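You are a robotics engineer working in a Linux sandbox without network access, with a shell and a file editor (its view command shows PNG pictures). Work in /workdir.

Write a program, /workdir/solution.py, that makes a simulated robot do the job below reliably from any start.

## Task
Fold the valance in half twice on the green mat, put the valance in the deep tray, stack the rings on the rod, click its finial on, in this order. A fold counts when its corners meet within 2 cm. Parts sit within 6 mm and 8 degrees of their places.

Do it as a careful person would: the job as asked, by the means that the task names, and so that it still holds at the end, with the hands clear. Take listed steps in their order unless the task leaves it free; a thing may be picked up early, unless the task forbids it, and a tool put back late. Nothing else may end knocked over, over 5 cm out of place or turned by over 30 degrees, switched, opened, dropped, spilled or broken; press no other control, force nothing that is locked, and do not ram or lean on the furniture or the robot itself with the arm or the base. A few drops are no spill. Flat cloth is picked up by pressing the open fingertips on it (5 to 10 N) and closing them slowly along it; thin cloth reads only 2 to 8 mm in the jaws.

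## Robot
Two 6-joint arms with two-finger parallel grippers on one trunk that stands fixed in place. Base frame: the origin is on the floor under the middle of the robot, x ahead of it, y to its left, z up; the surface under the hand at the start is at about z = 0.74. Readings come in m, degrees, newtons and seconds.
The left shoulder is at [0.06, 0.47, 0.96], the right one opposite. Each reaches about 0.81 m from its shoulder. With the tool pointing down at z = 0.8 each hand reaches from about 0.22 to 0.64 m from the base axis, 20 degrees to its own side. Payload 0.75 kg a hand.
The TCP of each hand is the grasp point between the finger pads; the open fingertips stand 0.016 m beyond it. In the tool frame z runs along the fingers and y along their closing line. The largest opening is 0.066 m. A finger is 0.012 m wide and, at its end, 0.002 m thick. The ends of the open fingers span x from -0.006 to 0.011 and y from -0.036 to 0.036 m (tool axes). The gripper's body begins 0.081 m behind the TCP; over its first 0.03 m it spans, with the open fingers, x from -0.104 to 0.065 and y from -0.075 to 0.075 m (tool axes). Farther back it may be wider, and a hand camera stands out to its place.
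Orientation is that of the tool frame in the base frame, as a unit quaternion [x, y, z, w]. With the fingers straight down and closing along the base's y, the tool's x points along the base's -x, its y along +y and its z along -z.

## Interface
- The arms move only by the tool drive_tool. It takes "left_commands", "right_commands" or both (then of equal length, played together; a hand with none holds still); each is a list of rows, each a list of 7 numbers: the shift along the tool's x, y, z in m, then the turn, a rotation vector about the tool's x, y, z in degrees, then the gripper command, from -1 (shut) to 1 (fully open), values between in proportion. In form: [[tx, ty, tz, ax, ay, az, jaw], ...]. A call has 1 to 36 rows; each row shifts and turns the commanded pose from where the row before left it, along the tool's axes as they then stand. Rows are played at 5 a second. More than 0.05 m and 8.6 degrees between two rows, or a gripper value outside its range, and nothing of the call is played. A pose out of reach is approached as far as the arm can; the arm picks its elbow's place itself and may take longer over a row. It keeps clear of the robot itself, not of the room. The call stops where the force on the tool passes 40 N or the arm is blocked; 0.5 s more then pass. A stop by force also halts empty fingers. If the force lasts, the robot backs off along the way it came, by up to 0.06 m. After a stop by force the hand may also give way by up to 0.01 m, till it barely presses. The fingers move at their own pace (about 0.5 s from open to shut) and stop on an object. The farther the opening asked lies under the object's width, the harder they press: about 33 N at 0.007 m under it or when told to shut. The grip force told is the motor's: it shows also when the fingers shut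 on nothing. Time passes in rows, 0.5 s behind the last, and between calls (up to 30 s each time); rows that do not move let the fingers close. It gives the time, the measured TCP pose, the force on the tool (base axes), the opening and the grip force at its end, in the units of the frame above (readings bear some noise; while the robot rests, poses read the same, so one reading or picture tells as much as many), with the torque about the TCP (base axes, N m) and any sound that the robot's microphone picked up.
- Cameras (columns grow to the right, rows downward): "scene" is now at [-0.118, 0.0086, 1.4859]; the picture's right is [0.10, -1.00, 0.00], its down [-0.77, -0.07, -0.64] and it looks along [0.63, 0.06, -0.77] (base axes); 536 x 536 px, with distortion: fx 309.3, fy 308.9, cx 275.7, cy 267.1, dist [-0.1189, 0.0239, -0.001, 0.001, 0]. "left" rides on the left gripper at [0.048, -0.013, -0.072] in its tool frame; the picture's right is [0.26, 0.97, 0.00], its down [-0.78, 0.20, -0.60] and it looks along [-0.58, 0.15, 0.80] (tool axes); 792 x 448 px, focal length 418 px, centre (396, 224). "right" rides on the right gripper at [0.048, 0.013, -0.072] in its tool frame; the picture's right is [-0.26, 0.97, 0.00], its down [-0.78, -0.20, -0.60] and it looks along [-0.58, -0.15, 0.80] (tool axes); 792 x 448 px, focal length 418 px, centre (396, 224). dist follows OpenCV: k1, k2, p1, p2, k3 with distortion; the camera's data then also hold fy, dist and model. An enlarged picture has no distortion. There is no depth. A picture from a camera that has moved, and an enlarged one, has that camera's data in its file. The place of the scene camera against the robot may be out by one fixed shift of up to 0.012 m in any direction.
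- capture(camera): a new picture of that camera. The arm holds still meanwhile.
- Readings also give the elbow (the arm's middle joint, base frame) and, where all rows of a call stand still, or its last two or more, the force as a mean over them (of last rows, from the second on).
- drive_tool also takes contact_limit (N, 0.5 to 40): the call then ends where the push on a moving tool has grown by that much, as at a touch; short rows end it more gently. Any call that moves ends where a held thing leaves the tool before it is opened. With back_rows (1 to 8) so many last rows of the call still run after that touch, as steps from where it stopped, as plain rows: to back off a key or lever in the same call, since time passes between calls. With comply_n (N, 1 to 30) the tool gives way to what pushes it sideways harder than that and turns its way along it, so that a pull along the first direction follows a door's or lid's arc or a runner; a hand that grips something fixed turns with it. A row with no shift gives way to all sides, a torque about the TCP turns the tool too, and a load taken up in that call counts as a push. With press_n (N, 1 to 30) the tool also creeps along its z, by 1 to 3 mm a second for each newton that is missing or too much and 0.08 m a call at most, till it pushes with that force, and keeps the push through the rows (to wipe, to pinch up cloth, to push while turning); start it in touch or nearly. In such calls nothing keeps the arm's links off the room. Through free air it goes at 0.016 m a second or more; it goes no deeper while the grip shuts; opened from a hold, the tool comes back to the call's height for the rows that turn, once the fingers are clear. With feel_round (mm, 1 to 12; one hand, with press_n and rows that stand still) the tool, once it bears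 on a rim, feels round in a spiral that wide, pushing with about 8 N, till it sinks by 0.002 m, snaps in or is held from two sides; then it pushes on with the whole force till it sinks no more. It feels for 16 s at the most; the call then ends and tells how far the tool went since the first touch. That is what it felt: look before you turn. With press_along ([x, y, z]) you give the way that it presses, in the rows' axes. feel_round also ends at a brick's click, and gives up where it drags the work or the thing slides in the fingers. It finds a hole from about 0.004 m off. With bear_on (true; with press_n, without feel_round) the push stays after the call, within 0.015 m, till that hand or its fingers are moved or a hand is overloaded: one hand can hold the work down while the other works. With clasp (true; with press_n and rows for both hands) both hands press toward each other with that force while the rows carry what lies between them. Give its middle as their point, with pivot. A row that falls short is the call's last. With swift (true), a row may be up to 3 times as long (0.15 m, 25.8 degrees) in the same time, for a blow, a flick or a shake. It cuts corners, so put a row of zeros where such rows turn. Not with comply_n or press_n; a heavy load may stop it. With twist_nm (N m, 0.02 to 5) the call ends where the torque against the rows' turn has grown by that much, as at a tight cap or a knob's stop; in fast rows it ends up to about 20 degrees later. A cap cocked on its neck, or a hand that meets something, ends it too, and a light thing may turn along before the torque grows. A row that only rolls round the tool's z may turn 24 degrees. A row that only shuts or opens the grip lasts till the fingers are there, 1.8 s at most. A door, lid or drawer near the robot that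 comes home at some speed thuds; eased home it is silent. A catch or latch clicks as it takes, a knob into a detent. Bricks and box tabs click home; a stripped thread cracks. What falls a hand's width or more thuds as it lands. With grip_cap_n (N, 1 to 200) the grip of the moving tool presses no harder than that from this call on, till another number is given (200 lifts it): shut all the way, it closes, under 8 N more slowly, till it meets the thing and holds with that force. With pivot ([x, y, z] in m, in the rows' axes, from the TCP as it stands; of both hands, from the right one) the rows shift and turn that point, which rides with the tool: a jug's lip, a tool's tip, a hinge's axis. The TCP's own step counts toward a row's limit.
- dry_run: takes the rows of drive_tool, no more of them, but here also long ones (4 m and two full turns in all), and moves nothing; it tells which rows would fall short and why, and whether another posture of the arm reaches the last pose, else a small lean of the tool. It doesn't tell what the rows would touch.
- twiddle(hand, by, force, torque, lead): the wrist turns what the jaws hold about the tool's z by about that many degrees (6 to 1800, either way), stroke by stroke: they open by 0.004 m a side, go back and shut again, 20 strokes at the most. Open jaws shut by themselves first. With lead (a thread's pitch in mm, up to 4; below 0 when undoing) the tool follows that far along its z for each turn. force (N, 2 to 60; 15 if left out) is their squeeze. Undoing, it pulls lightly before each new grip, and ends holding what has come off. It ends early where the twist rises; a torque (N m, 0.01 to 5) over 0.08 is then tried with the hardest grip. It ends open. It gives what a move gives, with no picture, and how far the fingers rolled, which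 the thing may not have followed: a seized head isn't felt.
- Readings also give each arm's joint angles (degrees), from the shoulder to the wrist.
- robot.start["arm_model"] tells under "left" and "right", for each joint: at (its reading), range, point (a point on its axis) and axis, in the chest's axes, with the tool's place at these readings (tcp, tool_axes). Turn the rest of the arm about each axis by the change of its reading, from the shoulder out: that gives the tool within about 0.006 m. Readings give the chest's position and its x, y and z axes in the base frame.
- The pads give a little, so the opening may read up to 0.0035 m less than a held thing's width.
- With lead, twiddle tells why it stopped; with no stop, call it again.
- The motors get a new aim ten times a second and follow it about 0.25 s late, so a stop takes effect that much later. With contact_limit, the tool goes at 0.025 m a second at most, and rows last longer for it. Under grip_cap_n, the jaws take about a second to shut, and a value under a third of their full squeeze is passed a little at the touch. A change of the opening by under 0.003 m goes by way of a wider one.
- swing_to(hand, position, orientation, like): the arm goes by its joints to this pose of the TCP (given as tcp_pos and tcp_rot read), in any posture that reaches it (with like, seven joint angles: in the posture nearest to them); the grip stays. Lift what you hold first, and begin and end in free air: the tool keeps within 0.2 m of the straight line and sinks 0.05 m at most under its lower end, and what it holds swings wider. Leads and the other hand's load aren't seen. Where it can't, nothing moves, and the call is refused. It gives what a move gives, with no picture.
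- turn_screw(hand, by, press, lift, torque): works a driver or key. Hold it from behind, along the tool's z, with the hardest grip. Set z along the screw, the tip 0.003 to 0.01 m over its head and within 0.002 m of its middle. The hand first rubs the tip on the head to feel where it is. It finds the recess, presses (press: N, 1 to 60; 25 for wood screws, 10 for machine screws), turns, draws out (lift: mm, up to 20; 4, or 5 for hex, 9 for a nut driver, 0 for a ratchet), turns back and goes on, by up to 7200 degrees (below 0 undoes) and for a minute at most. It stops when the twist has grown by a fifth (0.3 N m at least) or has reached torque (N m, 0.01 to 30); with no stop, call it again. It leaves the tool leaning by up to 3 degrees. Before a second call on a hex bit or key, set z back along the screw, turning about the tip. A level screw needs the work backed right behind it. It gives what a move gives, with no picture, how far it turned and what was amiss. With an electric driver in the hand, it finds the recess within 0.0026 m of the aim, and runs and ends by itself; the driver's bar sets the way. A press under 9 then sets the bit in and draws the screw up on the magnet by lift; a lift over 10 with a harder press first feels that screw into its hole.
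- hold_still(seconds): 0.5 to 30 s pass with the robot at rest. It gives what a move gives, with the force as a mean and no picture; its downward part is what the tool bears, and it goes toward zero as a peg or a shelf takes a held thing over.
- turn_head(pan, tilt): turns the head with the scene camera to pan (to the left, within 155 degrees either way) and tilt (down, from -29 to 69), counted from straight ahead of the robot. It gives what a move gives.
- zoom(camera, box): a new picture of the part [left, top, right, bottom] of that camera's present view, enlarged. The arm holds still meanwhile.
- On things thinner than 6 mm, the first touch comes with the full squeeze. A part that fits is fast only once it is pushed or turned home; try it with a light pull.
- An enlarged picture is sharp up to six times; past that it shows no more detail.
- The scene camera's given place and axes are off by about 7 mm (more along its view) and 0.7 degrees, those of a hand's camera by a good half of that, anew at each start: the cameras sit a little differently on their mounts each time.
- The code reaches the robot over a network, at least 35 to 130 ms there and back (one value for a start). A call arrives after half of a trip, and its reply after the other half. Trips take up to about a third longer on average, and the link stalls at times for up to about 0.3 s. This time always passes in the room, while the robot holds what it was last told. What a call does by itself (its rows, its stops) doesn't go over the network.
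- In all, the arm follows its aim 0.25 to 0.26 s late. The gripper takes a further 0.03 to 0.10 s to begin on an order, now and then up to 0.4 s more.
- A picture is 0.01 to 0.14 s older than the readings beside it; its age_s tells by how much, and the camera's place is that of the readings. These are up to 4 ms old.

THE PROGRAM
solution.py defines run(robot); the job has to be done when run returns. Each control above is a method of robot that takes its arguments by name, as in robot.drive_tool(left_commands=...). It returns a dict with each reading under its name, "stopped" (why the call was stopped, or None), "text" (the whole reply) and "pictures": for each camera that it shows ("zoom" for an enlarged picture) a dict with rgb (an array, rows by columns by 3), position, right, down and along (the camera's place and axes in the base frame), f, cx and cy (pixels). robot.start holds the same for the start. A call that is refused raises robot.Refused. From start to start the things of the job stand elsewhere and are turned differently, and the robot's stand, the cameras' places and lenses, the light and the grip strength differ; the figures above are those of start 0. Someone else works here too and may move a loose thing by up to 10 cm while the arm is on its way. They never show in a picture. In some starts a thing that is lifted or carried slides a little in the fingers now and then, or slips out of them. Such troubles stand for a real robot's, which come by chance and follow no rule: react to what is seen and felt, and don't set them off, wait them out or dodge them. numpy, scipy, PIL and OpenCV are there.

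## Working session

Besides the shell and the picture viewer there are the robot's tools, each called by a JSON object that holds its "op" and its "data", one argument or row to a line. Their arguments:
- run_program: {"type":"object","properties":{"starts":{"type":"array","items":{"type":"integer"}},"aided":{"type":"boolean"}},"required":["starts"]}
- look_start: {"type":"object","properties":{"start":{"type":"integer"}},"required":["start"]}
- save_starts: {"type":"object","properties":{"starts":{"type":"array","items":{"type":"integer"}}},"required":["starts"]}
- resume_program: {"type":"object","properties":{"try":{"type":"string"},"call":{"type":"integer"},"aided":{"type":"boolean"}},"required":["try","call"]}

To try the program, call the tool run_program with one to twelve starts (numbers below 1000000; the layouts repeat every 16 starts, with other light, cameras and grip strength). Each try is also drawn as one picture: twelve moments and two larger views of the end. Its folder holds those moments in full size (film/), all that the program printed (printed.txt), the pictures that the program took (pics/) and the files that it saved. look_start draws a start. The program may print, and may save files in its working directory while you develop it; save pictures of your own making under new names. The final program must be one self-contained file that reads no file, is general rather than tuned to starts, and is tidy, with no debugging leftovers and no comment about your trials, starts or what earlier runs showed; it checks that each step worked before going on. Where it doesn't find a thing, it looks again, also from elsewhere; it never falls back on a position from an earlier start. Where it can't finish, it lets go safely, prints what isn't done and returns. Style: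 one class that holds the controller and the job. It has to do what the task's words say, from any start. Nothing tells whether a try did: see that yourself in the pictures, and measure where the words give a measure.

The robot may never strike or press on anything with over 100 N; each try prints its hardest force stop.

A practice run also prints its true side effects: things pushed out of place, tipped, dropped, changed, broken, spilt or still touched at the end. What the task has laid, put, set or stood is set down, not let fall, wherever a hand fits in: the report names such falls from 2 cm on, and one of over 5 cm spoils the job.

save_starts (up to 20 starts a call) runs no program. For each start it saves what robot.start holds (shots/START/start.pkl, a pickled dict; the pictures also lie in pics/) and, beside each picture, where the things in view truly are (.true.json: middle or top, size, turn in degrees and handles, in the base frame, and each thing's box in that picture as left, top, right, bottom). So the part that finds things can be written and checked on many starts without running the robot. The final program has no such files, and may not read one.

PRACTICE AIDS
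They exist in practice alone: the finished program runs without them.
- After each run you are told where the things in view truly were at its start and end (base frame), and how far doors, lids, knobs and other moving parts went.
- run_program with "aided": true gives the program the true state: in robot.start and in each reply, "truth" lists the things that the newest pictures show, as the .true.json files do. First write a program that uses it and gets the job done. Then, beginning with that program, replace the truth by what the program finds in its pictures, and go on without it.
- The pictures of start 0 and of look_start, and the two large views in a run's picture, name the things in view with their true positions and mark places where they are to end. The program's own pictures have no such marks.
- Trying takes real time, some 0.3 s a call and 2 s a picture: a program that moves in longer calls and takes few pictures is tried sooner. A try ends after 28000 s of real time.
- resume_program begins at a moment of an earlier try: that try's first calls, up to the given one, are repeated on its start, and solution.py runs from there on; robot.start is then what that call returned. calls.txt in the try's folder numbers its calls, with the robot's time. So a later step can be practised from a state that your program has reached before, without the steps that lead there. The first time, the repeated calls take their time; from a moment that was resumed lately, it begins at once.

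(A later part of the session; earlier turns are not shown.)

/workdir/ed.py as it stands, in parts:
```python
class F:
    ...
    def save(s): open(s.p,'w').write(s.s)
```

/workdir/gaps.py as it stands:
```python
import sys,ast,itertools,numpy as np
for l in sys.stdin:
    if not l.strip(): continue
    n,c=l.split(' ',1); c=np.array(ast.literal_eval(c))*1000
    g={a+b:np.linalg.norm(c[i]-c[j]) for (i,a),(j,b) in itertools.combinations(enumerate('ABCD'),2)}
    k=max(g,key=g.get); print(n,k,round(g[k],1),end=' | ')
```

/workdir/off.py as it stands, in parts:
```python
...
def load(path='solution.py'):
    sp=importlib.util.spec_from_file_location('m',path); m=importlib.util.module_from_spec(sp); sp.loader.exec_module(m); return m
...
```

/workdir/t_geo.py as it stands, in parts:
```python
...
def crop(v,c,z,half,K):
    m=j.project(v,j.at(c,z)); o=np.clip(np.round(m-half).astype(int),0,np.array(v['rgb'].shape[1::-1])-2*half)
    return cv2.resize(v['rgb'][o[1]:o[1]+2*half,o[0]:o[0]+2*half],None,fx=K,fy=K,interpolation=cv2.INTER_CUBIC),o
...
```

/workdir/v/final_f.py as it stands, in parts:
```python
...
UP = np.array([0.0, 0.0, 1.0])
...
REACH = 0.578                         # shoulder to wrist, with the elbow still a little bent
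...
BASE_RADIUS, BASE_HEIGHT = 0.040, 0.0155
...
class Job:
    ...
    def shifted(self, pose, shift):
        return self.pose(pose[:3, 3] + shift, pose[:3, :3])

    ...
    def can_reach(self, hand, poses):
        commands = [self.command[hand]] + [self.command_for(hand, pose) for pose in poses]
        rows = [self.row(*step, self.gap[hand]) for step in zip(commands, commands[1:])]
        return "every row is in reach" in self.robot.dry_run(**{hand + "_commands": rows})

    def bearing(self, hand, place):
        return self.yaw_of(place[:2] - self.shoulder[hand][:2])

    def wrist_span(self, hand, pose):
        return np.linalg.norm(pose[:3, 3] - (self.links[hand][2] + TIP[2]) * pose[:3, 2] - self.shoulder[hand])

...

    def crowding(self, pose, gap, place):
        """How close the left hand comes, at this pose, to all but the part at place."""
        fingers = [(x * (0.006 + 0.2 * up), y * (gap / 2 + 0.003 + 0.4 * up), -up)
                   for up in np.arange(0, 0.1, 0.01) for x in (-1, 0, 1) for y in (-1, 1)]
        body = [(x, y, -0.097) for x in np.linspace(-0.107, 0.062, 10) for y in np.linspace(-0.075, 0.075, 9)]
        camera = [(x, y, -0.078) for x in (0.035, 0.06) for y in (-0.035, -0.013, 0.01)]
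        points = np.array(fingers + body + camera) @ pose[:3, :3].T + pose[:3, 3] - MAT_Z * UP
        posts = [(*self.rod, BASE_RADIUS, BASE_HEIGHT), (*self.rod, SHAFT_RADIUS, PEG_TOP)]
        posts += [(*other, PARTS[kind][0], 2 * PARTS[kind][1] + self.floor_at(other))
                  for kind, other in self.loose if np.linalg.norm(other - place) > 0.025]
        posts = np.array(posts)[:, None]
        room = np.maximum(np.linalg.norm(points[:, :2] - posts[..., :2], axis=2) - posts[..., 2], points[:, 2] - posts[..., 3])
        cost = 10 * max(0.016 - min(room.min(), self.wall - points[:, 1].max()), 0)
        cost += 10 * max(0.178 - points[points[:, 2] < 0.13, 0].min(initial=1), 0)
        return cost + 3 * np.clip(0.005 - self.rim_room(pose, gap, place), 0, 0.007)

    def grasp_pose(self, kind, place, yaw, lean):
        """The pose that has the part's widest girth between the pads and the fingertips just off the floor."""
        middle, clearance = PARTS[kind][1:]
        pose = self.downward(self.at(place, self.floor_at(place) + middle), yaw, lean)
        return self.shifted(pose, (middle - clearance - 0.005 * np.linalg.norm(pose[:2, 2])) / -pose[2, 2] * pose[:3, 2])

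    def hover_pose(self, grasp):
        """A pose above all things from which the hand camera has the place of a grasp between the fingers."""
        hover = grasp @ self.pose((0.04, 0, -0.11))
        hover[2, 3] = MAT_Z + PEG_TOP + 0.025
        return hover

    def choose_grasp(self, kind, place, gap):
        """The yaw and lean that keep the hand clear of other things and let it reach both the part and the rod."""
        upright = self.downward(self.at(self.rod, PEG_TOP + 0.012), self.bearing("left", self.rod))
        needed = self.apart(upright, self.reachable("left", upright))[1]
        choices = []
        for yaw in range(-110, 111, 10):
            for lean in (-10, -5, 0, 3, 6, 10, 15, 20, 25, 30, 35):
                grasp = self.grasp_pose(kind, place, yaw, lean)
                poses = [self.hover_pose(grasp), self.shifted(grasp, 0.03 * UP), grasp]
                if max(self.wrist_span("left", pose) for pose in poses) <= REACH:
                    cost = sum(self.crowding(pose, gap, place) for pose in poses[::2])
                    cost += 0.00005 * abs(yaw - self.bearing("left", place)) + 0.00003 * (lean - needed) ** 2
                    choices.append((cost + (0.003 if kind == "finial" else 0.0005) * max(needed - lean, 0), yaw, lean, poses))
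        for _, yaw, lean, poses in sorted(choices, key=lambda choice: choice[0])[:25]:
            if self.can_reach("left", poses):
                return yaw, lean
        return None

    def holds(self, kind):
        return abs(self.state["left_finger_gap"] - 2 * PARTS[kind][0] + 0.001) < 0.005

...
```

View /workdir/runs/147_start513/film.png

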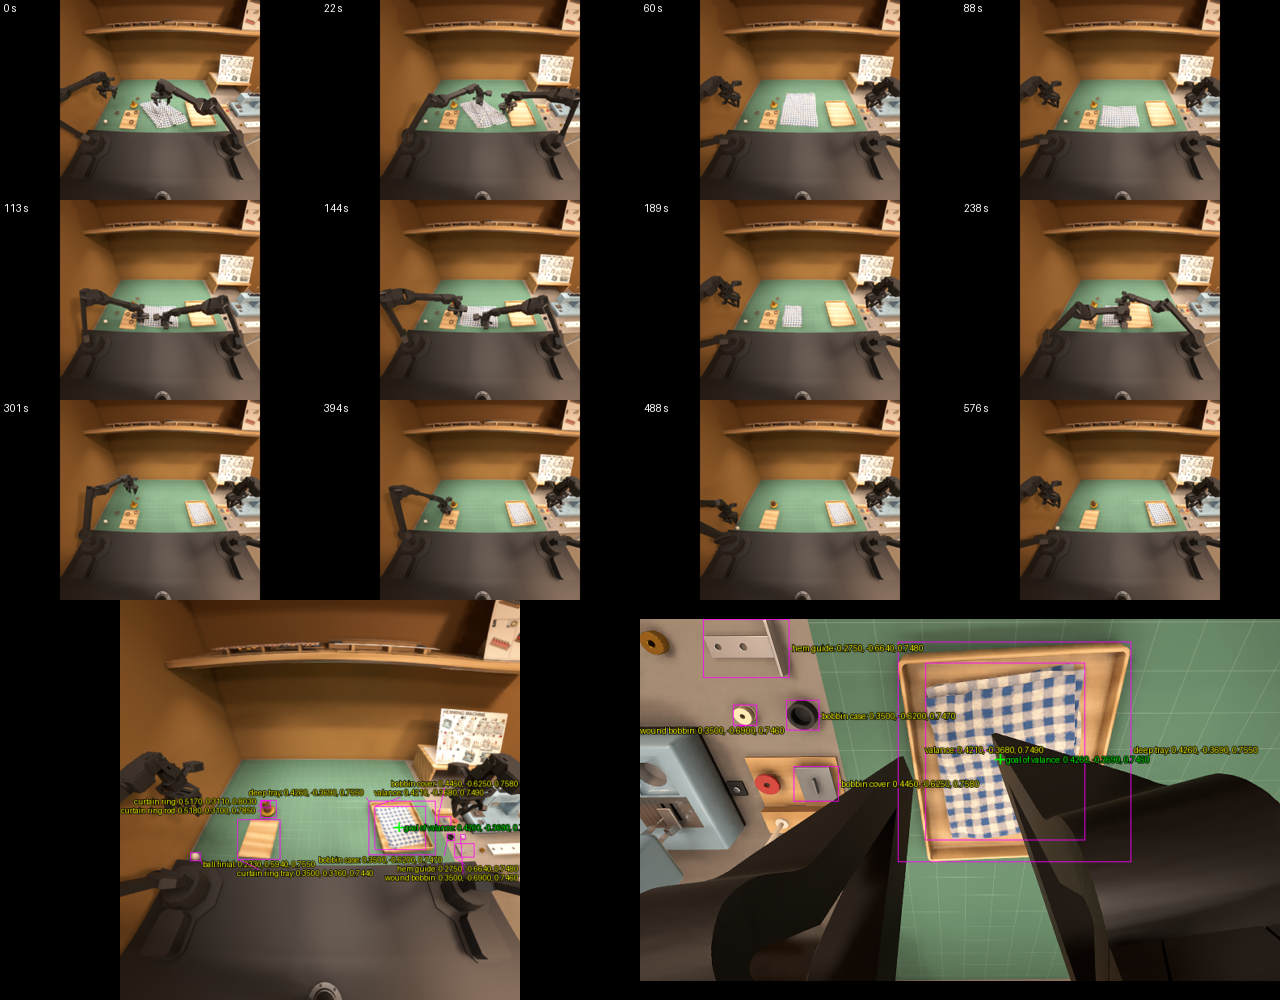

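```bash
cd /workdir && python3 gaps.py <<'E'
508 [[0.322, -0.298, 0.746], [0.326, -0.295, 0.749], [0.327, -0.288, 0.75], [0.331, -0.299, 0.754]]
509 [[0.277, -0.184, 0.746], [0.279, -0.199, 0.749], [0.281, -0.188, 0.75], [0.282, -0.196, 0.754]]
510 [[0.332, -0.322, 0.746], [0.338, -0.326, 0.748], [0.331, -0.321, 0.748], [0.335, -0.332, 0.754]]
511 [[0.264, -0.322, 0.746], [0.271, -0.321, 0.748], [0.271, -0.314, 0.75], [0.272, -0.326, 0.752]]
512 [[0.321, -0.24, 0.747], [0.328, -0.239, 0.748], [0.329, -0.232, 0.749], [0.33, -0.239, 0.751]]
513 [[0.292, -0.306, 0.746], [0.3, -0.3, 0.748], [0.297, -0.294, 0.749], [0.301, -0.305, 0.755]]
514 [[0.293, -0.289, 0.746], [0.293, -0.303, 0.748], [0.293, -0.296, 0.749], [0.296, -0.302, 0.755]]
515 [[0.299, -0.29, 0.746], [0.297, -0.306, 0.748], [0.294, -0.3, 0.749], [0.301, -0.304, 0.755]]
516 [[0.289, -0.336, 0.746], [0.292, -0.328, 0.748], [0.292, -0.319, 0.748], [0.295, -0.339, 0.755]]
517 [[0.326, -0.308, 0.746], [0.338, -0.307, 0.748], [0.334, -0.3, 0.75], [0.336, -0.311, 0.754]]
E
python3 - <<'E'
import json,numpy as np
from PIL import Image
d='runs/147_start513/pics/'
ims=[]
for n in ['357_left','378_left','408_left','428_left']:
    j=json.load(open(d+n+'.json')); print(n,{k:np.round(v,3).tolist() for k,v in j.items() if k in('position','right','down','along')}); ims.append(Image.open(d+n+'.png').convert('RGB').resize((594,336)))
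for n in ['09','10']:
    import glob
    f=sorted(glob.glob('runs/147_start513/film/*'))
ims+= [Image.open(f[10]).convert('RGB').resize((594,594)).crop((0,180,594,516))]
o=Image.new('RGB',(1188,1008))
for i,m in enumerate(ims): o.paste(m,((i%2)*594,(i//2)*336))
o.save('v/z513.png')
E
grep -n "self.wall" solution.py; grep -n "def move" -A48 solution.py; grep -n "def can_reach" -A14 solution.py;  grep -n "def given_up" -A4 solution.py
```

```text
508 CD 12.4 | 509 AB 15.4 | 510 AD 13.2 | 511 CD 12.2 | 512 AC 11.5 | 513 AC 13.3 | 514 AD 16.1 | 515 AD 16.8 | 516 CD 21.4 | 517 AD 13.2 | 357_left {'position': [0.179, 0.566, 0.962], 'right': [-0.273, 0.962, -0.008], 'down': [0.822, 0.238, 0.517], 'along': [0.5, 0.134, -0.856]}
378_left {'position': [0.183, 0.566, 0.954], 'right': [-0.273, 0.962, -0.018], 'down': [0.82, 0.242, 0.518], 'along': [0.503, 0.127, -0.855]}
408_left {'position': [0.178, 0.566, 0.963], 'right': [-0.266, 0.964, -0.013], 'down': [0.822, 0.234, 0.519], 'along': [0.503, 0.127, -0.854]}
428_left {'position': [0.183, 0.566, 0.955], 'right': [-0.274, 0.962, -0.018], 'down': [0.82, 0.244, 0.517], 'along': [0.502, 0.128, -0.856]}
1170:        self.wall = places[0, np.argmax(self.is_mat(rgb).mean(axis=0) > 0.3), 1] + 0.012
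1174:                      if score > LIKE_ENOUGH[kind] and place[1] < self.wall - 0.02]
1241:        cost = 10 * max(0.016 - min(room.min(), self.wall - points[:, 1].max()), 0)
406:    def move(self, paths, speed=0.2, gap=None, rest=0, **options):
407-        """Take the hands together through their lists of poses, the jaws going to gap on the way."""
408-        poses = {hand: [self.goal[hand]] + (path if isinstance(path, list) else [path]) for hand, path in paths.items()}
409-        steps = {hand: [] for hand in paths}
410-        for leg in range(len(next(iter(poses.values()))) - 1):
411-            length, angle = np.max([self.apart(*own[leg:leg + 2]) for own in poses.values()], axis=0)
412-            count = int(np.ceil(max(1, angle / 7.5, 5 * length / speed) - 1e-3))
413-            for hand, own in poses.items():
414-                steps[hand] += [(self.between(own[leg], own[leg + 1], (index + 1) / count),
415-                                 self.gap[hand] if gap is None else gap) for index in range(count)]
416-        steps = {hand: own + own[-1:] * rest for hand, own in steps.items()}
417-        for first in range(0, len(next(iter(steps.values()))), 36):
418-            if not self.play({hand: own[first:first + 36] for hand, own in steps.items()}, **options):
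419-                return False
420-        return True
421-
422-    def settle(self, hands, within=0.001, tries=3):
423-        """Take out what the joints' friction has left between the hands and their goals."""
424-        for _ in range(tries):
425-            off = [hand for hand in hands if self.apart(self.where(hand), self.goal[hand])[0] > within]
426-            if not off:
427-                break
428-            self.play({hand: [(self.goal[hand], self.gap[hand])] for hand in off}, insist=True)
429-
430-    def grip(self, hands, gap, rows=1, **options):
431-        """Bring the jaws to this gap, evenly over so many rows."""
432-        return self.play({hand: [(None, own) for own in np.linspace(self.gap[hand], gap, rows + 1)[1:]]
433-                          for hand in hands}, **options)
434-
435-    def anchor(self, hand):
436-        """After a stop the robot's command isn't known exactly; in free air, set it anew."""
437-        if hand not in self.adrift:
438-            return
439-        command = self.command_for(hand, self.goal[hand])
440-        with contextlib.suppress(self.robot.Refused):
441-            self.state = self.robot.swing_to(hand=hand, position=command[:3, 3].tolist(),
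442-                                             orientation=Rotation.from_matrix(command[:3, :3]).as_quat().tolist(),
443-                                             like=list(map(float, self.state[hand + "_joint angles"])))
444-            self.command[hand] = command
445-            self.adrift.remove(hand)
446-
447-    def can_reach(self, hand, poses):
448-        commands = [self.command[hand]] + [self.command_for(hand, pose) for pose in poses]
449-        rows = [self.row(*step, self.gap[hand]) for step in zip(commands, commands[1:])]
450-        return "every row is in reach" in self.robot.dry_run(**{hand + "_commands": rows})
451-
452-    def bearing(self, hand, place):
453-        return self.yaw_of(place[:2] - self.shoulder[hand][:2])
454-
447:    def can_reach(self, hand, poses):
448-        commands = [self.command[hand]] + [self.command_for(hand, pose) for pose in poses]
449-        rows = [self.row(*step, self.gap[hand]) for step in zip(commands, commands[1:])]
450-        return "every row is in reach" in self.robot.dry_run(**{hand + "_commands": rows})
451-
452-    def bearing(self, hand, place):
453-        return self.yaw_of(place[:2] - self.shoulder[hand][:2])
454-
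455-    def wrist_span(self, hand, pose):
456-        return np.linalg.norm(pose[:3, 3] - (self.links[hand][2] + TIP[2]) * pose[:3, 2] - self.shoulder[hand])
457-
458-    def reachable(self, hand, pose, axis=None):
459-        """The pose, leaning about a level axis by as much as the arm needs to reach it; near the trunk, only sideways."""
460-        if axis is None:
461-            outward = (pose[:3, 3] - self.shoulder[hand]) * (np.clip(10 * pose[0, 3] - 3, 0, 1), 1, 0)
1207:    def given_up(self, place):
1208-        return sum(np.linalg.norm(place - other) < 0.015 for other in self.misses) >= 3
1209-
1210-    def in_ring_tray(self, places):
1211-        """How far places lie inside the small tray's outer edge."""
```

View /workdir/v/z513.png

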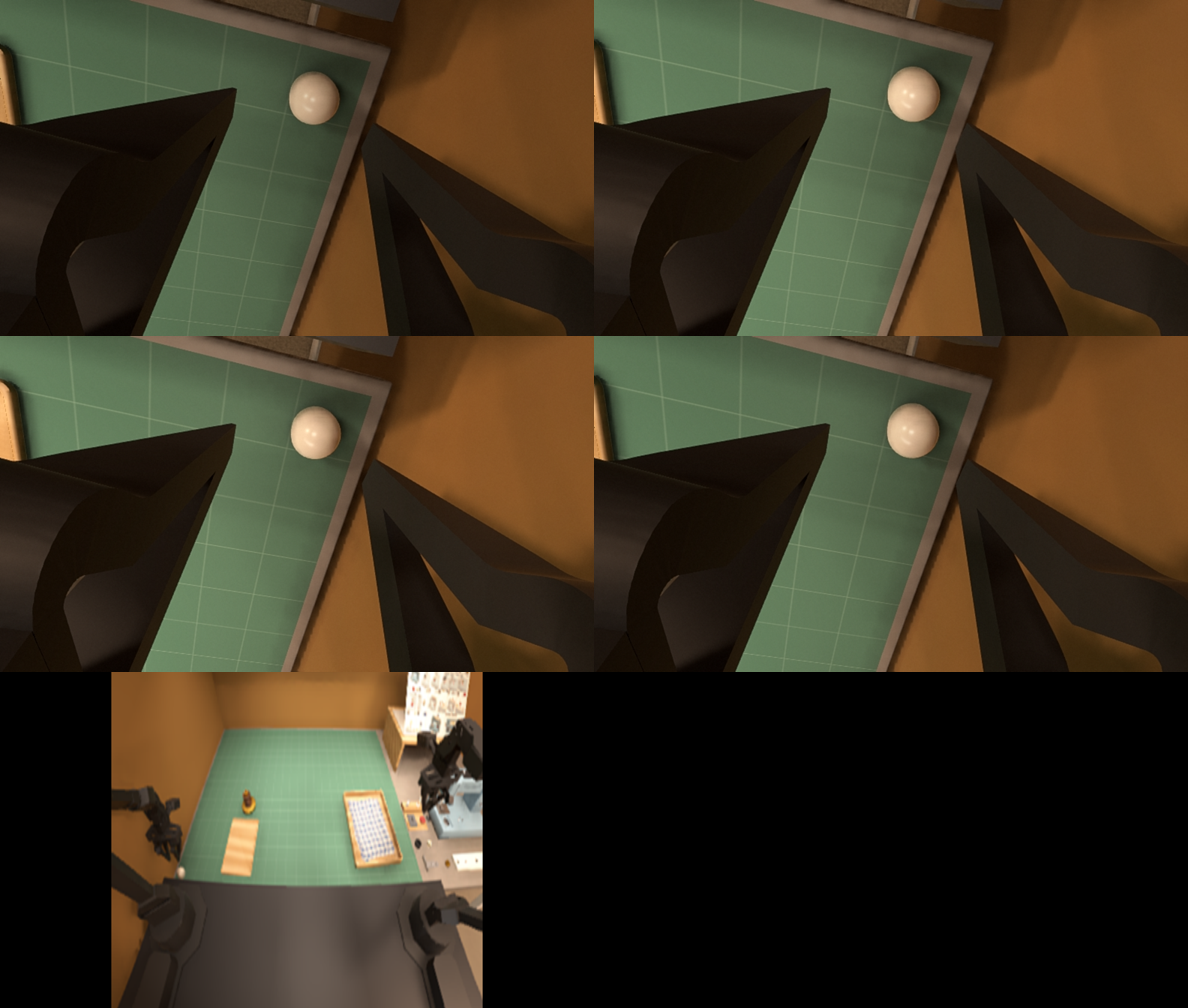

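```bash
cd /workdir && python3 - <<'E'
s=open('v/final_f.py').read()
old=s[s.index('    def crowding(self, pose, gap, place):'):s.index('        posts = [(*self.rod, BASE_RADIUS')]
new='''    def hand_points(self, pose, gap):
        """Points on the outside of the left hand at this pose, with their heights counted from the mat."""
'''+old.split('\n',2)[2].replace('points = np.array(fingers','return np.array(fingers')+'''
    def crowding(self, pose, gap, place):
        """How close the left hand comes, at this pose, to all but the part at place."""
        points = self.hand_points(pose, gap)
'''
s=s.replace(old,new)
old=s[s.index('        choices = []\n        for yaw in range(-110, 111, 10):'):s.index('    def holds(self, kind):')]
new='''        usual = range(-110, 111, 10), (-10, -5, 0, 3, 6, 10, 15, 20, 25, 30, 35)
        toward_wall = range(60, 151, 10), range(15, 56, 5)
        for (yaws, leans), tries in ((usual, 25), (toward_wall, 90)):
            choices = []
            for yaw, lean in ((yaw, lean) for yaw in yaws for lean in leans):
                grasp = self.grasp_pose(kind, place, yaw, lean)
                poses = [self.hover_pose(grasp), self.shifted(grasp, 0.03 * UP), grasp]
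                clear = self.hand_points(grasp, gap)[:, 1].max() < self.wall + 0.015
                if clear and max(self.wrist_span("left", pose) for pose in poses) <= REACH:
                    cost = sum(self.crowding(pose, gap, place) for pose in poses[::2])
                    cost += 0.00005 * abs(yaw - self.bearing("left", place)) + 0.00003 * (lean - needed) ** 2
                    choices.append((cost + (0.003 if kind == "finial" else 0.0005) * max(needed - lean, 0), yaw, lean, poses))
            for _, yaw, lean, poses in sorted(choices, key=lambda choice: choice[0])[:tries]:
                if self.can_reach("left", poses):
                    return yaw, lean
        return None

'''
s=s.replace(old,new)
open('v/final_g.py','w').write(s)
E
cp v/final_g.py solution.py && python3 -m py_compile solution.py && diff v/final_f.py solution.py; grep -n "choose_grasp\|self.wall =" solution.py
```

```text
1229,1230c1229,1230
<     def crowding(self, pose, gap, place):
<         """How close the left hand comes, at this pose, to all but the part at place."""
---
>     def hand_points(self, pose, gap):
>         """Points on the outside of the left hand at this pose, with their heights counted from the mat."""
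1235c1235,1239
<         points = np.array(fingers + body + camera) @ pose[:3, :3].T + pose[:3, 3] - MAT_Z * UP
---
>         return np.array(fingers + body + camera) @ pose[:3, :3].T + pose[:3, 3] - MAT_Z * UP
> 
>     def crowding(self, pose, gap, place):
>         """How close the left hand comes, at this pose, to all but the part at place."""
>         points = self.hand_points(pose, gap)
1261,1263c1265,1269
<         choices = []
<         for yaw in range(-110, 111, 10):
<             for lean in (-10, -5, 0, 3, 6, 10, 15, 20, 25, 30, 35):
---
>         usual = range(-110, 111, 10), (-10, -5, 0, 3, 6, 10, 15, 20, 25, 30, 35)
>         toward_wall = range(60, 151, 10), range(15, 56, 5)
>         for (yaws, leans), tries in ((usual, 25), (toward_wall, 90)):
>             choices = []
>             for yaw, lean in ((yaw, lean) for yaw in yaws for lean in leans):
1266c1272,1273
<                 if max(self.wrist_span("left", pose) for pose in poses) <= REACH:
---
>                 clear = self.hand_points(grasp, gap)[:, 1].max() < self.wall + 0.015
>                 if clear and max(self.wrist_span("left", pose) for pose in poses) <= REACH:
1270,1272c1277,1279
<         for _, yaw, lean, poses in sorted(choices, key=lambda choice: choice[0])[:25]:
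<             if self.can_reach("left", poses):
<                 return yaw, lean
---
>             for _, yaw, lean, poses in sorted(choices, key=lambda choice: choice[0])[:tries]:
>                 if self.can_reach("left", poses):
>                     return yaw, lean
1170:        self.wall = places[0, np.argmax(self.is_mat(rgb).mean(axis=0) > 0.3), 1] + 0.012
1261:    def choose_grasp(self, kind, place, gap):
1310:        angles = self.choose_grasp(kind, place, gap)
1435:        angles = self.choose_grasp("finial", place, gap)
```

{"op": "run_program", "data": {
  "starts": [513,518,519,520,521,522,523,524,525,526,527]
}}

```text
start 513: the program ran to its end; ended at 430 s after 293 calls; force stops 0; side effects: none; picture: runs/148_start513/film.png
truly, at the start (base frame, m): valance middle [0.434, 0.012, 0.746], its own corners [[0.379, -0.011, 0.742], [0.331, -0.234, 0.745], [0.425, 0.038, 0.754], [0.553, 0.255, 0.742]], 60% lying open; green mat top [0.612, 0.019, 0.74], turned -90.0 degrees; order tray top [0.424, -0.367, 0.745], turned -87.0 degrees; curtain ring rod middle [0.518, 0.31, 0.785], turned -88.0 degrees; curtain ring middle [0.314, 0.292, 0.75], turned 15.0 degrees; curtain ring middle [0.425, 0.269, 0.75], turned -77.0 degrees; curtain ring middle [0.402, 0.348, 0.75], turned -133.0 degrees; curtain ring middle [0.417, 0.468, 0.745], turned -103.0 degrees; curtain ring middle [0.626, 0.294, 0.745], turned 119.0 degrees; ball finial middle [0.306, 0.545, 0.755], turned 1.0 degrees; curtain ring tray middle [0.35, 0.316, 0.744], turned -91.0 degrees; deep tray middle [0.424, -0.367, 0.755], turned -87.0 degrees
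truly, at the end (base frame, m): valance middle [0.431, -0.372, 0.749], its own corners [[0.308, -0.291, 0.746], [0.316, -0.294, 0.749], [0.319, -0.286, 0.749], [0.317, -0.299, 0.754]], 27% lying open; green mat top [0.612, 0.019, 0.74], turned -90.0 degrees; order tray top [0.426, -0.37, 0.745], turned -87.0 degrees; curtain ring rod middle [0.518, 0.31, 0.785], turned -88.0 degrees; curtain ring middle [0.517, 0.31, 0.803], turned 36.0 degrees; curtain ring middle [0.516, 0.31, 0.782], turned -51.0 degrees; curtain ring middle [0.517, 0.311, 0.793], turned -132.0 degrees; curtain ring middle [0.516, 0.311, 0.772], turned -123.0 degrees; curtain ring middle [0.516, 0.311, 0.761], turned 119.0 degrees; ball finial middle [0.518, 0.31, 0.834], turned -18.0 degrees; curtain ring tray middle [0.35, 0.316, 0.744], turned -91.0 degrees; deep tray middle [0.426, -0.37, 0.755], turned -87.0 degrees; bobbin case middle [0.35, -0.62, 0.747], turned -90.0 degrees; hem guide middle [0.275, -0.664, 0.748], turned -90.0 degrees; bobbin cover middle [0.445, -0.625, 0.758], turned -90.0 degrees; wound bobbin middle [0.35, -0.69, 0.746], turned -90.0 degrees

start 518: the program ran to its end; ended at 468 s after 332 calls; force stops 0; side effects: none; picture: runs/148_start518/film.png
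truly, at the start (base frame, m): valance middle [0.483, 0.112, 0.746], its own corners [[0.429, 0.089, 0.742], [0.381, -0.134, 0.745], [0.475, 0.138, 0.754], [0.603, 0.356, 0.742]], 60% lying open; green mat top [0.662, 0.119, 0.74], turned -90.0 degrees; curtain ring rod middle [0.617, 0.416, 0.785], turned -116.0 degrees; curtain ring middle [0.31, 0.45, 0.75], turned -90.0 degrees; curtain ring middle [0.484, 0.541, 0.745], turned -103.0 degrees; curtain ring middle [0.311, 0.38, 0.75], turned -69.0 degrees; curtain ring middle [0.363, 0.548, 0.745], turned -85.0 degrees; curtain ring middle [0.575, 0.513, 0.745], turned 91.0 degrees; ball finial middle [0.436, 0.362, 0.76], turned -115.0 degrees; curtain ring tray middle [0.38, 0.415, 0.744], turned -90.0 degrees; deep tray middle [0.496, -0.274, 0.755], turned -95.0 degrees
truly, at the end (base frame, m): valance middle [0.488, -0.27, 0.749], its own corners [[0.375, -0.177, 0.746], [0.378, -0.191, 0.748], [0.375, -0.182, 0.749], [0.375, -0.19, 0.755]], 25% lying open; green mat top [0.662, 0.119, 0.74], turned -90.0 degrees; order tray top [0.49, -0.269, 0.745], turned -95.0 degrees; curtain ring rod middle [0.617, 0.416, 0.785], turned -116.0 degrees; curtain ring middle [0.617, 0.414, 0.803], turned -66.0 degrees; curtain ring middle [0.618, 0.414, 0.772], turned -117.0 degrees; curtain ring middle [0.617, 0.415, 0.793], turned -34.0 degrees; curtain ring middle [0.617, 0.415, 0.782], turned -101.0 degrees; curtain ring middle [0.617, 0.416, 0.761], turned 65.0 degrees; ball finial middle [0.617, 0.416, 0.834], turned -107.0 degrees; curtain ring tray middle [0.38, 0.415, 0.744], turned -90.0 degrees; hem guide middle [0.325, -0.564, 0.748], turned -90.0 degrees; bobbin case middle [0.4, -0.52, 0.747], turned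 -90.0 degrees; wound bobbin middle [0.4, -0.59, 0.746], turned -90.0 degrees; guide thumb nut middle [0.32, -0.655, 0.745], turned -90.0 degrees; bobbin cover middle [0.495, -0.525, 0.758], turned -90.0 degrees

start 519: the program ran to its end; ended at 471 s after 319 calls; force stops 0; side effects: none; picture: runs/148_start519/film.png
truly, at the start (base frame, m): valance middle [0.484, 0.061, 0.746], its own corners [[0.429, 0.039, 0.742], [0.381, -0.185, 0.745], [0.475, 0.087, 0.754], [0.603, 0.305, 0.742]], 60% lying open; green mat top [0.662, 0.069, 0.74], turned -90.0 degrees; order tray top [0.481, -0.342, 0.745], turned -92.0 degrees; curtain ring rod middle [0.572, 0.378, 0.785], turned -83.0 degrees; curtain ring middle [0.331, 0.412, 0.75], turned -101.0 degrees; curtain ring middle [0.531, 0.566, 0.745], turned -132.0 degrees; curtain ring middle [0.535, 0.462, 0.745], turned -94.0 degrees; curtain ring middle [0.406, 0.329, 0.75], turned 119.0 degrees; curtain ring middle [0.435, 0.403, 0.75], turned 25.0 degrees; ball finial middle [0.68, 0.358, 0.755], turned -26.0 degrees; curtain ring tray middle [0.381, 0.369, 0.744], turned -101.0 degrees
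truly, at the end (base frame, m): valance middle [0.482, -0.343, 0.749], its own corners [[0.364, -0.256, 0.746], [0.364, -0.272, 0.748], [0.364, -0.262, 0.749], [0.368, -0.268, 0.754]], 26% lying open; green mat top [0.662, 0.069, 0.74], turned -90.0 degrees; order tray top [0.481, -0.341, 0.745], turned -92.0 degrees; curtain ring rod middle [0.572, 0.378, 0.785], turned -83.0 degrees; curtain ring middle [0.573, 0.377, 0.803], turned -104.0 degrees; curtain ring middle [0.572, 0.377, 0.772], turned -150.0 degrees; curtain ring middle [0.573, 0.377, 0.761], turned -74.0 degrees; curtain ring middle [0.573, 0.376, 0.793], turned 128.0 degrees; curtain ring middle [0.572, 0.377, 0.782], turned -32.0 degrees; ball finial middle [0.572, 0.378, 0.834], turned -25.0 degrees; curtain ring tray middle [0.382, 0.369, 0.744], turned -101.0 degrees; hem guide middle [0.325, -0.614, 0.748], turned -90.0 degrees; bobbin case middle [0.4, -0.57, 0.747], turned -90.0 degrees; wound bobbin middle [0.4, -0.64, 0.746], turned -90.0 degrees; deep tray middle [0.481, -0.341, 0.755], turned -92.0 degrees; bobbin cover middle [0.495, -0.575, 0.758], turned -90.0 degrees

start 520: the program ran to its end; ended at 466 s after 314 calls; force stops 0; side effects: none; picture: runs/148_start520/film.png
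truly, at the start (base frame, m): valance middle [0.434, 0.011, 0.746], its own corners [[0.379, -0.011, 0.742], [0.331, -0.235, 0.745], [0.425, 0.037, 0.754], [0.553, 0.255, 0.742]], 60% lying open; green mat top [0.612, 0.019, 0.74], turned -90.0 degrees; order tray top [0.408, -0.383, 0.745], turned -94.0 degrees; curtain ring rod middle [0.54, 0.323, 0.785], turned 154.0 degrees; curtain ring middle [0.257, 0.482, 0.745], turned 117.0 degrees; curtain ring middle [0.287, 0.323, 0.75], turned -134.0 degrees; curtain ring middle [0.357, 0.378, 0.75], turned -92.0 degrees; curtain ring middle [0.295, 0.394, 0.75], turned -119.0 degrees; curtain ring middle [0.587, 0.468, 0.745], turned -23.0 degrees; ball finial middle [0.404, 0.302, 0.76], turned -78.0 degrees; curtain ring tray middle [0.354, 0.343, 0.744], turned -92.0 degrees
truly, at the end (base frame, m): valance middle [0.407, -0.381, 0.748], its own corners [[0.294, -0.296, 0.746], [0.298, -0.293, 0.749], [0.297, -0.284, 0.751], [0.295, -0.298, 0.753]], 26% lying open; green mat top [0.612, 0.019, 0.74], turned -90.0 degrees; order tray top [0.407, -0.387, 0.745], turned -94.0 degrees; curtain ring rod middle [0.537, 0.326, 0.785], turned 154.0 degrees; curtain ring middle [0.538, 0.326, 0.803], turned 100.0 degrees; curtain ring middle [0.538, 0.324, 0.793], turned -120.0 degrees; curtain ring middle [0.538, 0.327, 0.772], turned -82.0 degrees; curtain ring middle [0.537, 0.326, 0.782], turned -55.0 degrees; curtain ring middle [0.538, 0.327, 0.761], turned -39.0 degrees; ball finial middle [0.537, 0.326, 0.834], turned -66.0 degrees; curtain ring tray middle [0.354, 0.343, 0.744], turned -92.0 degrees; deep tray middle [0.407, -0.387, 0.755], turned -94.0 degrees; bobbin case middle [0.35, -0.62, 0.747],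 turned -90.0 degrees; hem guide middle [0.275, -0.664, 0.748], turned -90.0 degrees; bobbin cover middle [0.445, -0.625, 0.758], turned -90.0 degrees; wound bobbin middle [0.35, -0.69, 0.746], turned -90.0 degrees
Perhaps not done: the corners of the valance seem to lie 2.1 cm apart.

start 521: the program ran to its end; ended at 425 s after 285 calls; force stops 0; side effects: none; picture: runs/148_start521/film.png
truly, at the start (base frame, m): valance middle [0.434, 0.012, 0.746], its own corners [[0.379, -0.011, 0.742], [0.331, -0.234, 0.745], [0.425, 0.038, 0.754], [0.553, 0.255, 0.742]], 60% lying open; green mat top [0.612, 0.019, 0.74], turned -90.0 degrees; order tray top [0.433, -0.38, 0.745], turned -98.0 degrees; curtain ring rod middle [0.514, 0.314, 0.785], turned -89.0 degrees; curtain ring middle [0.412, 0.452, 0.745], turned -120.0 degrees; curtain ring middle [0.328, 0.283, 0.75], turned 123.0 degrees; curtain ring middle [0.358, 0.569, 0.745], turned 171.0 degrees; curtain ring middle [0.52, 0.408, 0.745], turned -6.0 degrees; curtain ring middle [0.613, 0.26, 0.745], turned -108.0 degrees; ball finial middle [0.257, 0.308, 0.76], turned -91.0 degrees; curtain ring tray middle [0.341, 0.322, 0.744], turned -94.0 degrees; deep tray middle [0.433, -0.38, 0.755], turned -98.0 degrees
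truly, at the end (base frame, m): valance middle [0.433, -0.375, 0.749], its own corners [[0.326, -0.278, 0.746], [0.33, -0.28, 0.75], [0.332, -0.274, 0.751], [0.333, -0.285, 0.755]], 26% lying open; green mat top [0.612, 0.019, 0.74], turned -90.0 degrees; order tray top [0.43, -0.38, 0.745], turned -99.0 degrees; curtain ring rod middle [0.514, 0.314, 0.785], turned -89.0 degrees; curtain ring middle [0.513, 0.313, 0.782], turned -138.0 degrees; curtain ring middle [0.513, 0.314, 0.803], turned 156.0 degrees; curtain ring middle [0.513, 0.314, 0.793], turned 64.0 degrees; curtain ring middle [0.513, 0.315, 0.772], turned 26.0 degrees; curtain ring middle [0.513, 0.314, 0.761], turned -106.0 degrees; ball finial middle [0.514, 0.314, 0.834], turned -98.0 degrees; curtain ring tray middle [0.34, 0.322, 0.744], turned -94.0 degrees; deep tray middle [0.43, -0.38, 0.755], turned -99.0 degrees; bobbin case middle [0.35, -0.62, 0.747], turned -90.0 degrees; hem guide middle [0.275, -0.664, 0.748], turned -90.0 degrees; bobbin cover middle [0.445, -0.625, 0.758], turned -90.0 degrees; wound bobbin middle [0.35, -0.69, 0.746], turned -90.0 degrees

start 522: the program ran to its end; ended at 405 s after 267 calls; force stops 0; side effects: none; picture: runs/148_start522/film.png
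truly, at the start (base frame, m): valance middle [0.434, 0.111, 0.746], its own corners [[0.379, 0.089, 0.742], [0.331, -0.135, 0.745], [0.425, 0.137, 0.754], [0.553, 0.355, 0.742]], 60% lying open; green mat top [0.612, 0.119, 0.74], turned -90.0 degrees; order tray top [0.423, -0.28, 0.745], turned -83.0 degrees; curtain ring rod middle [0.515, 0.41, 0.785], turned -90.0 degrees; curtain ring middle [0.393, 0.452, 0.75], turned -167.0 degrees; curtain ring middle [0.272, 0.369, 0.75], turned -84.0 degrees; curtain ring middle [0.336, 0.447, 0.75], turned -84.0 degrees; curtain ring middle [0.271, 0.567, 0.745], turned 139.0 degrees; curtain ring middle [0.544, 0.495, 0.745], turned -46.0 degrees; ball finial middle [0.446, 0.615, 0.755], turned -19.0 degrees; curtain ring tray middle [0.338, 0.412, 0.744], turned -84.0 degrees; deep tray middle [0.423, -0.28, 0.755], turned -83.0 degrees
truly, at the end (base frame, m): valance middle [0.426, -0.286, 0.749], its own corners [[0.3, -0.22, 0.746], [0.307, -0.212, 0.748], [0.305, -0.205, 0.75], [0.311, -0.216, 0.753]], 27% lying open; green mat top [0.612, 0.119, 0.74], turned -90.0 degrees; order tray top [0.421, -0.284, 0.745], turned -83.0 degrees; curtain ring rod middle [0.515, 0.41, 0.785], turned -90.0 degrees; curtain ring middle [0.515, 0.408, 0.772], turned -176.0 degrees; curtain ring middle [0.514, 0.409, 0.793], turned -76.0 degrees; curtain ring middle [0.514, 0.409, 0.782], turned -71.0 degrees; curtain ring middle [0.513, 0.41, 0.803], turned 112.0 degrees; curtain ring middle [0.515, 0.408, 0.761], turned 16.0 degrees; ball finial middle [0.515, 0.41, 0.834], turned -46.0 degrees; curtain ring tray middle [0.338, 0.412, 0.744], turned -84.0 degrees; hem guide middle [0.275, -0.564, 0.748], turned -90.0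 degrees; bobbin case middle [0.35, -0.52, 0.747], turned -90.0 degrees; wound bobbin middle [0.35, -0.59, 0.746], turned -90.0 degrees; bobbin cover middle [0.445, -0.525, 0.758], turned -90.0 degrees; guide thumb nut middle [0.27, -0.655, 0.745], turned -90.0 degrees
Perhaps not done: the corners of the valance seem to lie 2.0 cm apart.

start 523: the program ran to its end; ended at 642 s after 424 calls; force stops 0; side effects: none; picture: runs/148_start523/film.png
truly, at the start (base frame, m): valance middle [0.434, 0.012, 0.746], its own corners [[0.379, -0.011, 0.742], [0.331, -0.234, 0.745], [0.425, 0.038, 0.754], [0.553, 0.255, 0.742]], 60% lying open; green mat top [0.612, 0.019, 0.74], turned -90.0 degrees; order tray top [0.429, -0.372, 0.745], turned -94.0 degrees; curtain ring rod middle [0.569, 0.324, 0.785], turned 2.0 degrees; curtain ring middle [0.308, 0.503, 0.745], turned 86.0 degrees; curtain ring middle [0.259, 0.285, 0.75], turned -83.0 degrees; curtain ring middle [0.252, 0.367, 0.75], turned 97.0 degrees; curtain ring middle [0.482, 0.349, 0.745], turned 53.0 degrees; curtain ring middle [0.546, 0.499, 0.745], turned -42.0 degrees; ball finial middle [0.325, 0.295, 0.76], turned -115.0 degrees; curtain ring tray middle [0.324, 0.329, 0.744], turned -83.0 degrees; deep tray middle [0.429, -0.372, 0.755], turned -94.0 degrees
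truly, at the end (base frame, m): valance middle [0.434, -0.376, 0.749], its own corners [[0.325, -0.277, 0.746], [0.326, -0.292, 0.748], [0.327, -0.279, 0.749], [0.328, -0.289, 0.752]], 26% lying open; green mat top [0.612, 0.019, 0.74], turned -90.0 degrees; order tray top [0.432, -0.373, 0.745], turned -95.0 degrees; curtain ring rod middle [0.308, 0.305, 0.79], turned -9.0 degrees; curtain ring middle [0.306, 0.307, 0.787], turned 52.0 degrees; curtain ring middle [0.306, 0.306, 0.798], turned -93.0 degrees; curtain ring middle [0.306, 0.307, 0.808], turned 110.0 degrees; curtain ring middle [0.308, 0.307, 0.777], turned 51.0 degrees; curtain ring middle [0.307, 0.303, 0.766], turned -69.0 degrees; ball finial middle [0.372, 0.37, 0.762], turned -70.0 degrees; curtain ring tray middle [0.324, 0.329, 0.744], turned -83.0 degrees; deep tray middle [0.432, -0.373, 0.755], turned -95.0 degrees; bobbin case middle [0.35, -0.62, 0.747], turned -90.0 degrees; hem guide middle [0.275, -0.664, 0.748], turned -90.0 degrees; bobbin cover middle [0.445, -0.625, 0.758], turned -90.0 degrees; wound bobbin middle [0.35, -0.69, 0.746], turned -90.0 degrees
Not done: click the finial on (the rod is not to be seen).

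start 524: the program ran to its end; ended at 451 s after 311 calls; force stops 0; side effects: none; picture: runs/148_start524/film.png
truly, at the start (base frame, m): valance middle [0.434, 0.011, 0.746], its own corners [[0.379, -0.011, 0.742], [0.331, -0.235, 0.745], [0.425, 0.037, 0.754], [0.553, 0.255, 0.742]], 60% lying open; green mat top [0.612, 0.019, 0.74], turned -90.0 degrees; curtain ring rod middle [0.564, 0.403, 0.785], turned -23.0 degrees; curtain ring middle [0.34, 0.377, 0.75], turned -72.0 degrees; curtain ring middle [0.371, 0.544, 0.745], turned -168.0 degrees; curtain ring middle [0.493, 0.271, 0.745], turned -88.0 degrees; curtain ring middle [0.276, 0.366, 0.75], turned 33.0 degrees; curtain ring middle [0.32, 0.465, 0.745], turned 135.0 degrees; ball finial middle [0.408, 0.304, 0.76], turned -81.0 degrees; curtain ring tray middle [0.331, 0.327, 0.744], turned -81.0 degrees
truly, at the end (base frame, m): valance middle [0.442, -0.374, 0.749], its own corners [[0.318, -0.298, 0.746], [0.326, -0.295, 0.749], [0.327, -0.286, 0.749], [0.33, -0.3, 0.754]], 26% lying open; green mat top [0.612, 0.019, 0.74], turned -90.0 degrees; order tray top [0.447, -0.379, 0.745], turned -92.0 degrees; curtain ring rod middle [0.564, 0.403, 0.785], turned -23.0 degrees; curtain ring middle [0.564, 0.402, 0.782], turned -66.0 degrees; curtain ring middle [0.564, 0.402, 0.772], turned -176.0 degrees; curtain ring middle [0.563, 0.403, 0.761], turned -72.0 degrees; curtain ring middle [0.565, 0.402, 0.803], turned 94.0 degrees; curtain ring middle [0.564, 0.403, 0.793], turned 126.0 degrees; ball finial middle [0.564, 0.403, 0.834], turned -60.0 degrees; curtain ring tray middle [0.331, 0.327, 0.744], turned -81.0 degrees; deep tray middle [0.447, -0.379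, 0.755], turned -92.0 degrees; bobbin case middle [0.35, -0.62, 0.747], turned -90.0 degrees; hem guide middle [0.275, -0.664, 0.748], turned -90.0 degrees; bobbin cover middle [0.445, -0.625, 0.758], turned -90.0 degrees; wound bobbin middle [0.35, -0.69, 0.746], turned -90.0 degrees

start 525: the program ran to its end; ended at 441 s after 295 calls; force stops 0; side effects: none; picture: runs/148_start525/film.png
truly, at the start (base frame, m): valance middle [0.434, 0.111, 0.746], its own corners [[0.379, 0.089, 0.742], [0.331, -0.135, 0.745], [0.425, 0.137, 0.754], [0.553, 0.355, 0.742]], 60% lying open; green mat top [0.612, 0.119, 0.74], turned -90.0 degrees; order tray top [0.385, -0.279, 0.745], turned -94.0 degrees; curtain ring rod middle [0.517, 0.483, 0.785], turned -1.0 degrees; curtain ring middle [0.392, 0.601, 0.745], turned 141.0 degrees; curtain ring middle [0.273, 0.375, 0.75], turned -85.0 degrees; curtain ring middle [0.422, 0.373, 0.75], turned 163.0 degrees; curtain ring middle [0.622, 0.487, 0.745], turned -118.0 degrees; curtain ring middle [0.531, 0.391, 0.745], turned -131.0 degrees; ball finial middle [0.282, 0.552, 0.755], turned -98.0 degrees; curtain ring tray middle [0.34, 0.415, 0.744], turned -85.0 degrees; deep tray middle [0.385, -0.279, 0.755], turned -94.0 degrees
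truly, at the end (base frame, m): valance middle [0.388, -0.279, 0.749], its own corners [[0.271, -0.191, 0.746], [0.278, -0.192, 0.748], [0.28, -0.181, 0.749], [0.285, -0.193, 0.754]], 27% lying open; green mat top [0.612, 0.119, 0.74], turned -90.0 degrees; order tray top [0.387, -0.281, 0.745], turned -94.0 degrees; curtain ring rod middle [0.517, 0.483, 0.785], turned -1.0 degrees; curtain ring middle [0.518, 0.483, 0.793], turned 122.0 degrees; curtain ring middle [0.518, 0.483, 0.803], turned -65.0 degrees; curtain ring middle [0.517, 0.483, 0.782], turned 176.0 degrees; curtain ring middle [0.517, 0.484, 0.761], turned -117.0 degrees; curtain ring middle [0.517, 0.483, 0.772], turned -112.0 degrees; ball finial middle [0.517, 0.483, 0.834], turned -118.0 degrees; curtain ring tray middle [0.34, 0.415, 0.744], turned -85.0 degrees; hem guide middle [0.275, -0.564, 0.748], turned -90.0 degrees; bobbin case middle [0.35, -0.52, 0.747], turned -90.0 degrees; wound bobbin middle [0.35, -0.59, 0.746], turned -90.0 degrees; bobbin cover middle [0.445, -0.525, 0.758], turned -90.0 degrees; deep tray middle [0.387, -0.281, 0.755], turned -94.0 degrees

start 526: the program ran to its end; ended at 417 s after 281 calls; force stops 0; side effects: none; picture: runs/148_start526/film.png
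truly, at the start (base frame, m): valance middle [0.434, 0.011, 0.746], its own corners [[0.379, -0.011, 0.742], [0.331, -0.235, 0.745], [0.425, 0.037, 0.754], [0.553, 0.255, 0.742]], 60% lying open; green mat top [0.612, 0.019, 0.74], turned -90.0 degrees; order tray top [0.446, -0.391, 0.745], turned -81.0 degrees; curtain ring rod middle [0.626, 0.327, 0.785], turned -22.0 degrees; curtain ring middle [0.261, 0.346, 0.75], turned -89.0 degrees; curtain ring middle [0.406, 0.343, 0.75], turned 44.0 degrees; curtain ring middle [0.512, 0.278, 0.745], turned -179.0 degrees; curtain ring middle [0.495, 0.364, 0.745], turned 14.0 degrees; curtain ring middle [0.397, 0.484, 0.745], turned -44.0 degrees; ball finial middle [0.253, 0.275, 0.76], turned 163.0 degrees; curtain ring tray middle [0.331, 0.313, 0.744], turned -89.0 degrees; deep tray middle [0.446, -0.391, 0.755], turned -81.0 degrees
truly, at the end (base frame, m): valance middle [0.446, -0.39, 0.749], its own corners [[0.314, -0.325, 0.746], [0.324, -0.323, 0.75], [0.323, -0.317, 0.751], [0.325, -0.328, 0.757]], 27% lying open; green mat top [0.612, 0.019, 0.74], turned -90.0 degrees; order tray top [0.444, -0.394, 0.745], turned -82.0 degrees; curtain ring rod middle [0.626, 0.327, 0.785], turned -22.0 degrees; curtain ring middle [0.625, 0.327, 0.803], turned -133.0 degrees; curtain ring middle [0.626, 0.328, 0.782], turned 51.0 degrees; curtain ring middle [0.627, 0.327, 0.761], turned -172.0 degrees; curtain ring middle [0.626, 0.326, 0.772], turned 9.0 degrees; curtain ring middle [0.624, 0.328, 0.793], turned -58.0 degrees; ball finial middle [0.626, 0.327, 0.834], turned 150.0 degrees; curtain ring tray middle [0.331, 0.313, 0.744], turned -89.0 degrees; bobbin case middle [0.35, -0.62, 0.747], turned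 -90.0 degrees; hem guide middle [0.275, -0.664, 0.748], turned -90.0 degrees; deep tray middle [0.444, -0.394, 0.755], turned -82.0 degrees; bobbin cover middle [0.445, -0.625, 0.758], turned -90.0 degrees; wound bobbin middle [0.35, -0.69, 0.746], turned -90.0 degrees

start 527: the program ran to its end; ended at 459 s after 303 calls; force stops 0; side effects: none; picture: runs/148_start527/film.png
truly, at the start (base frame, m): valance middle [0.415, 0.013, 0.746], its own corners [[0.36, -0.01, 0.742], [0.313, -0.233, 0.745], [0.407, 0.04, 0.755], [0.532, 0.258, 0.742]], 60% lying open; green mat top [0.612, 0.019, 0.74], turned -90.0 degrees; order tray top [0.387, -0.39, 0.745], turned -88.0 degrees; curtain ring rod middle [0.521, 0.306, 0.785], turned -87.0 degrees; curtain ring middle [0.317, 0.298, 0.75], turned -21.0 degrees; curtain ring middle [0.247, 0.295, 0.75], turned -88.0 degrees; curtain ring middle [0.382, 0.31, 0.75], turned -12.0 degrees; curtain ring middle [0.48, 0.386, 0.745], turned -173.0 degrees; curtain ring middle [0.613, 0.345, 0.745], turned 119.0 degrees; ball finial middle [0.379, 0.487, 0.755], turned -105.0 degrees; curtain ring tray middle [0.315, 0.333, 0.744], turned -88.0 degrees; deep tray middle [0.387, -0.39, 0.755], turned -88.0 degrees
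truly, at the end (base frame, m): valance middle [0.381, -0.392, 0.749], its own corners [[0.248, -0.331, 0.746], [0.258, -0.326, 0.748], [0.258, -0.316, 0.747], [0.261, -0.327, 0.753]], 27% lying open; green mat top [0.612, 0.019, 0.74], turned -90.0 degrees; order tray top [0.389, -0.396, 0.745], turned -88.0 degrees; curtain ring rod middle [0.521, 0.306, 0.785], turned -87.0 degrees; curtain ring middle [0.52, 0.307, 0.793], turned -10.0 degrees; curtain ring middle [0.521, 0.308, 0.803], turned -106.0 degrees; curtain ring middle [0.521, 0.308, 0.782], turned 0.0 degrees; curtain ring middle [0.52, 0.307, 0.772], turned -171.0 degrees; curtain ring middle [0.52, 0.307, 0.761], turned 99.0 degrees; ball finial middle [0.521, 0.306, 0.834], turned -123.0 degrees; curtain ring tray middle [0.315, 0.333, 0.744], turned -88.0 degrees; deep tray middle [0.389, -0.396, 0.755], turned -88.0 degrees; bobbin case middle [0.35, -0.62, 0.747], turned -90.0 degrees; hem guide middle [0.275, -0.664, 0.748], turned -90.0 degrees; bobbin cover middle [0.445, -0.625, 0.758], turned -90.0 degrees; wound bobbin middle [0.35, -0.69, 0.746], turned -90.0 degrees
```

```bash
cd /workdir && cmp solution.py v/final_g.py && python3 gaps.py <<'E'
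513 [[0.308, -0.291, 0.746], [0.316, -0.294, 0.749], [0.319, -0.286, 0.749], [0.317, -0.299, 0.754]]
518 [[0.375, -0.177, 0.746], [0.378, -0.191, 0.748], [0.375, -0.182, 0.749], [0.375, -0.19, 0.755]]
519 [[0.364, -0.256, 0.746], [0.364, -0.272, 0.748], [0.364, -0.262, 0.749], [0.368, -0.268, 0.754]]
520 [[0.294, -0.296, 0.746], [0.298, -0.293, 0.749], [0.297, -0.284, 0.751], [0.295, -0.298, 0.753]]
521 [[0.326, -0.278, 0.746], [0.33, -0.28, 0.75], [0.332, -0.274, 0.751], [0.333, -0.285, 0.755]]
522 [[0.3, -0.22, 0.746], [0.307, -0.212, 0.748], [0.305, -0.205, 0.75], [0.311, -0.216, 0.753]]
523 [[0.325, -0.277, 0.746], [0.326, -0.292, 0.748], [0.327, -0.279, 0.749], [0.328, -0.289, 0.752]]
524 [[0.318, -0.298, 0.746], [0.326, -0.295, 0.749], [0.327, -0.286, 0.749], [0.33, -0.3, 0.754]]
525 [[0.271, -0.191, 0.746], [0.278, -0.192, 0.748], [0.28, -0.181, 0.749], [0.285, -0.193, 0.754]]
526 [[0.314, -0.325, 0.746], [0.324, -0.323, 0.75], [0.323, -0.317, 0.751], [0.325, -0.328, 0.757]]
527 [[0.248, -0.331, 0.746], [0.258, -0.326, 0.748], [0.258, -0.316, 0.747], [0.261, -0.327, 0.753]]
E
```

```text
513 AD 14.5 | 518 AD 15.8 | 519 AB 16.1 | 520 CD 14.3 | 521 AD 13.4 | 522 AC 16.3 | 523 AB 15.2 | 524 AC 15.3 | 525 AD 16.2 | 526 AD 15.8 | 527 AC 18.1 | 
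```

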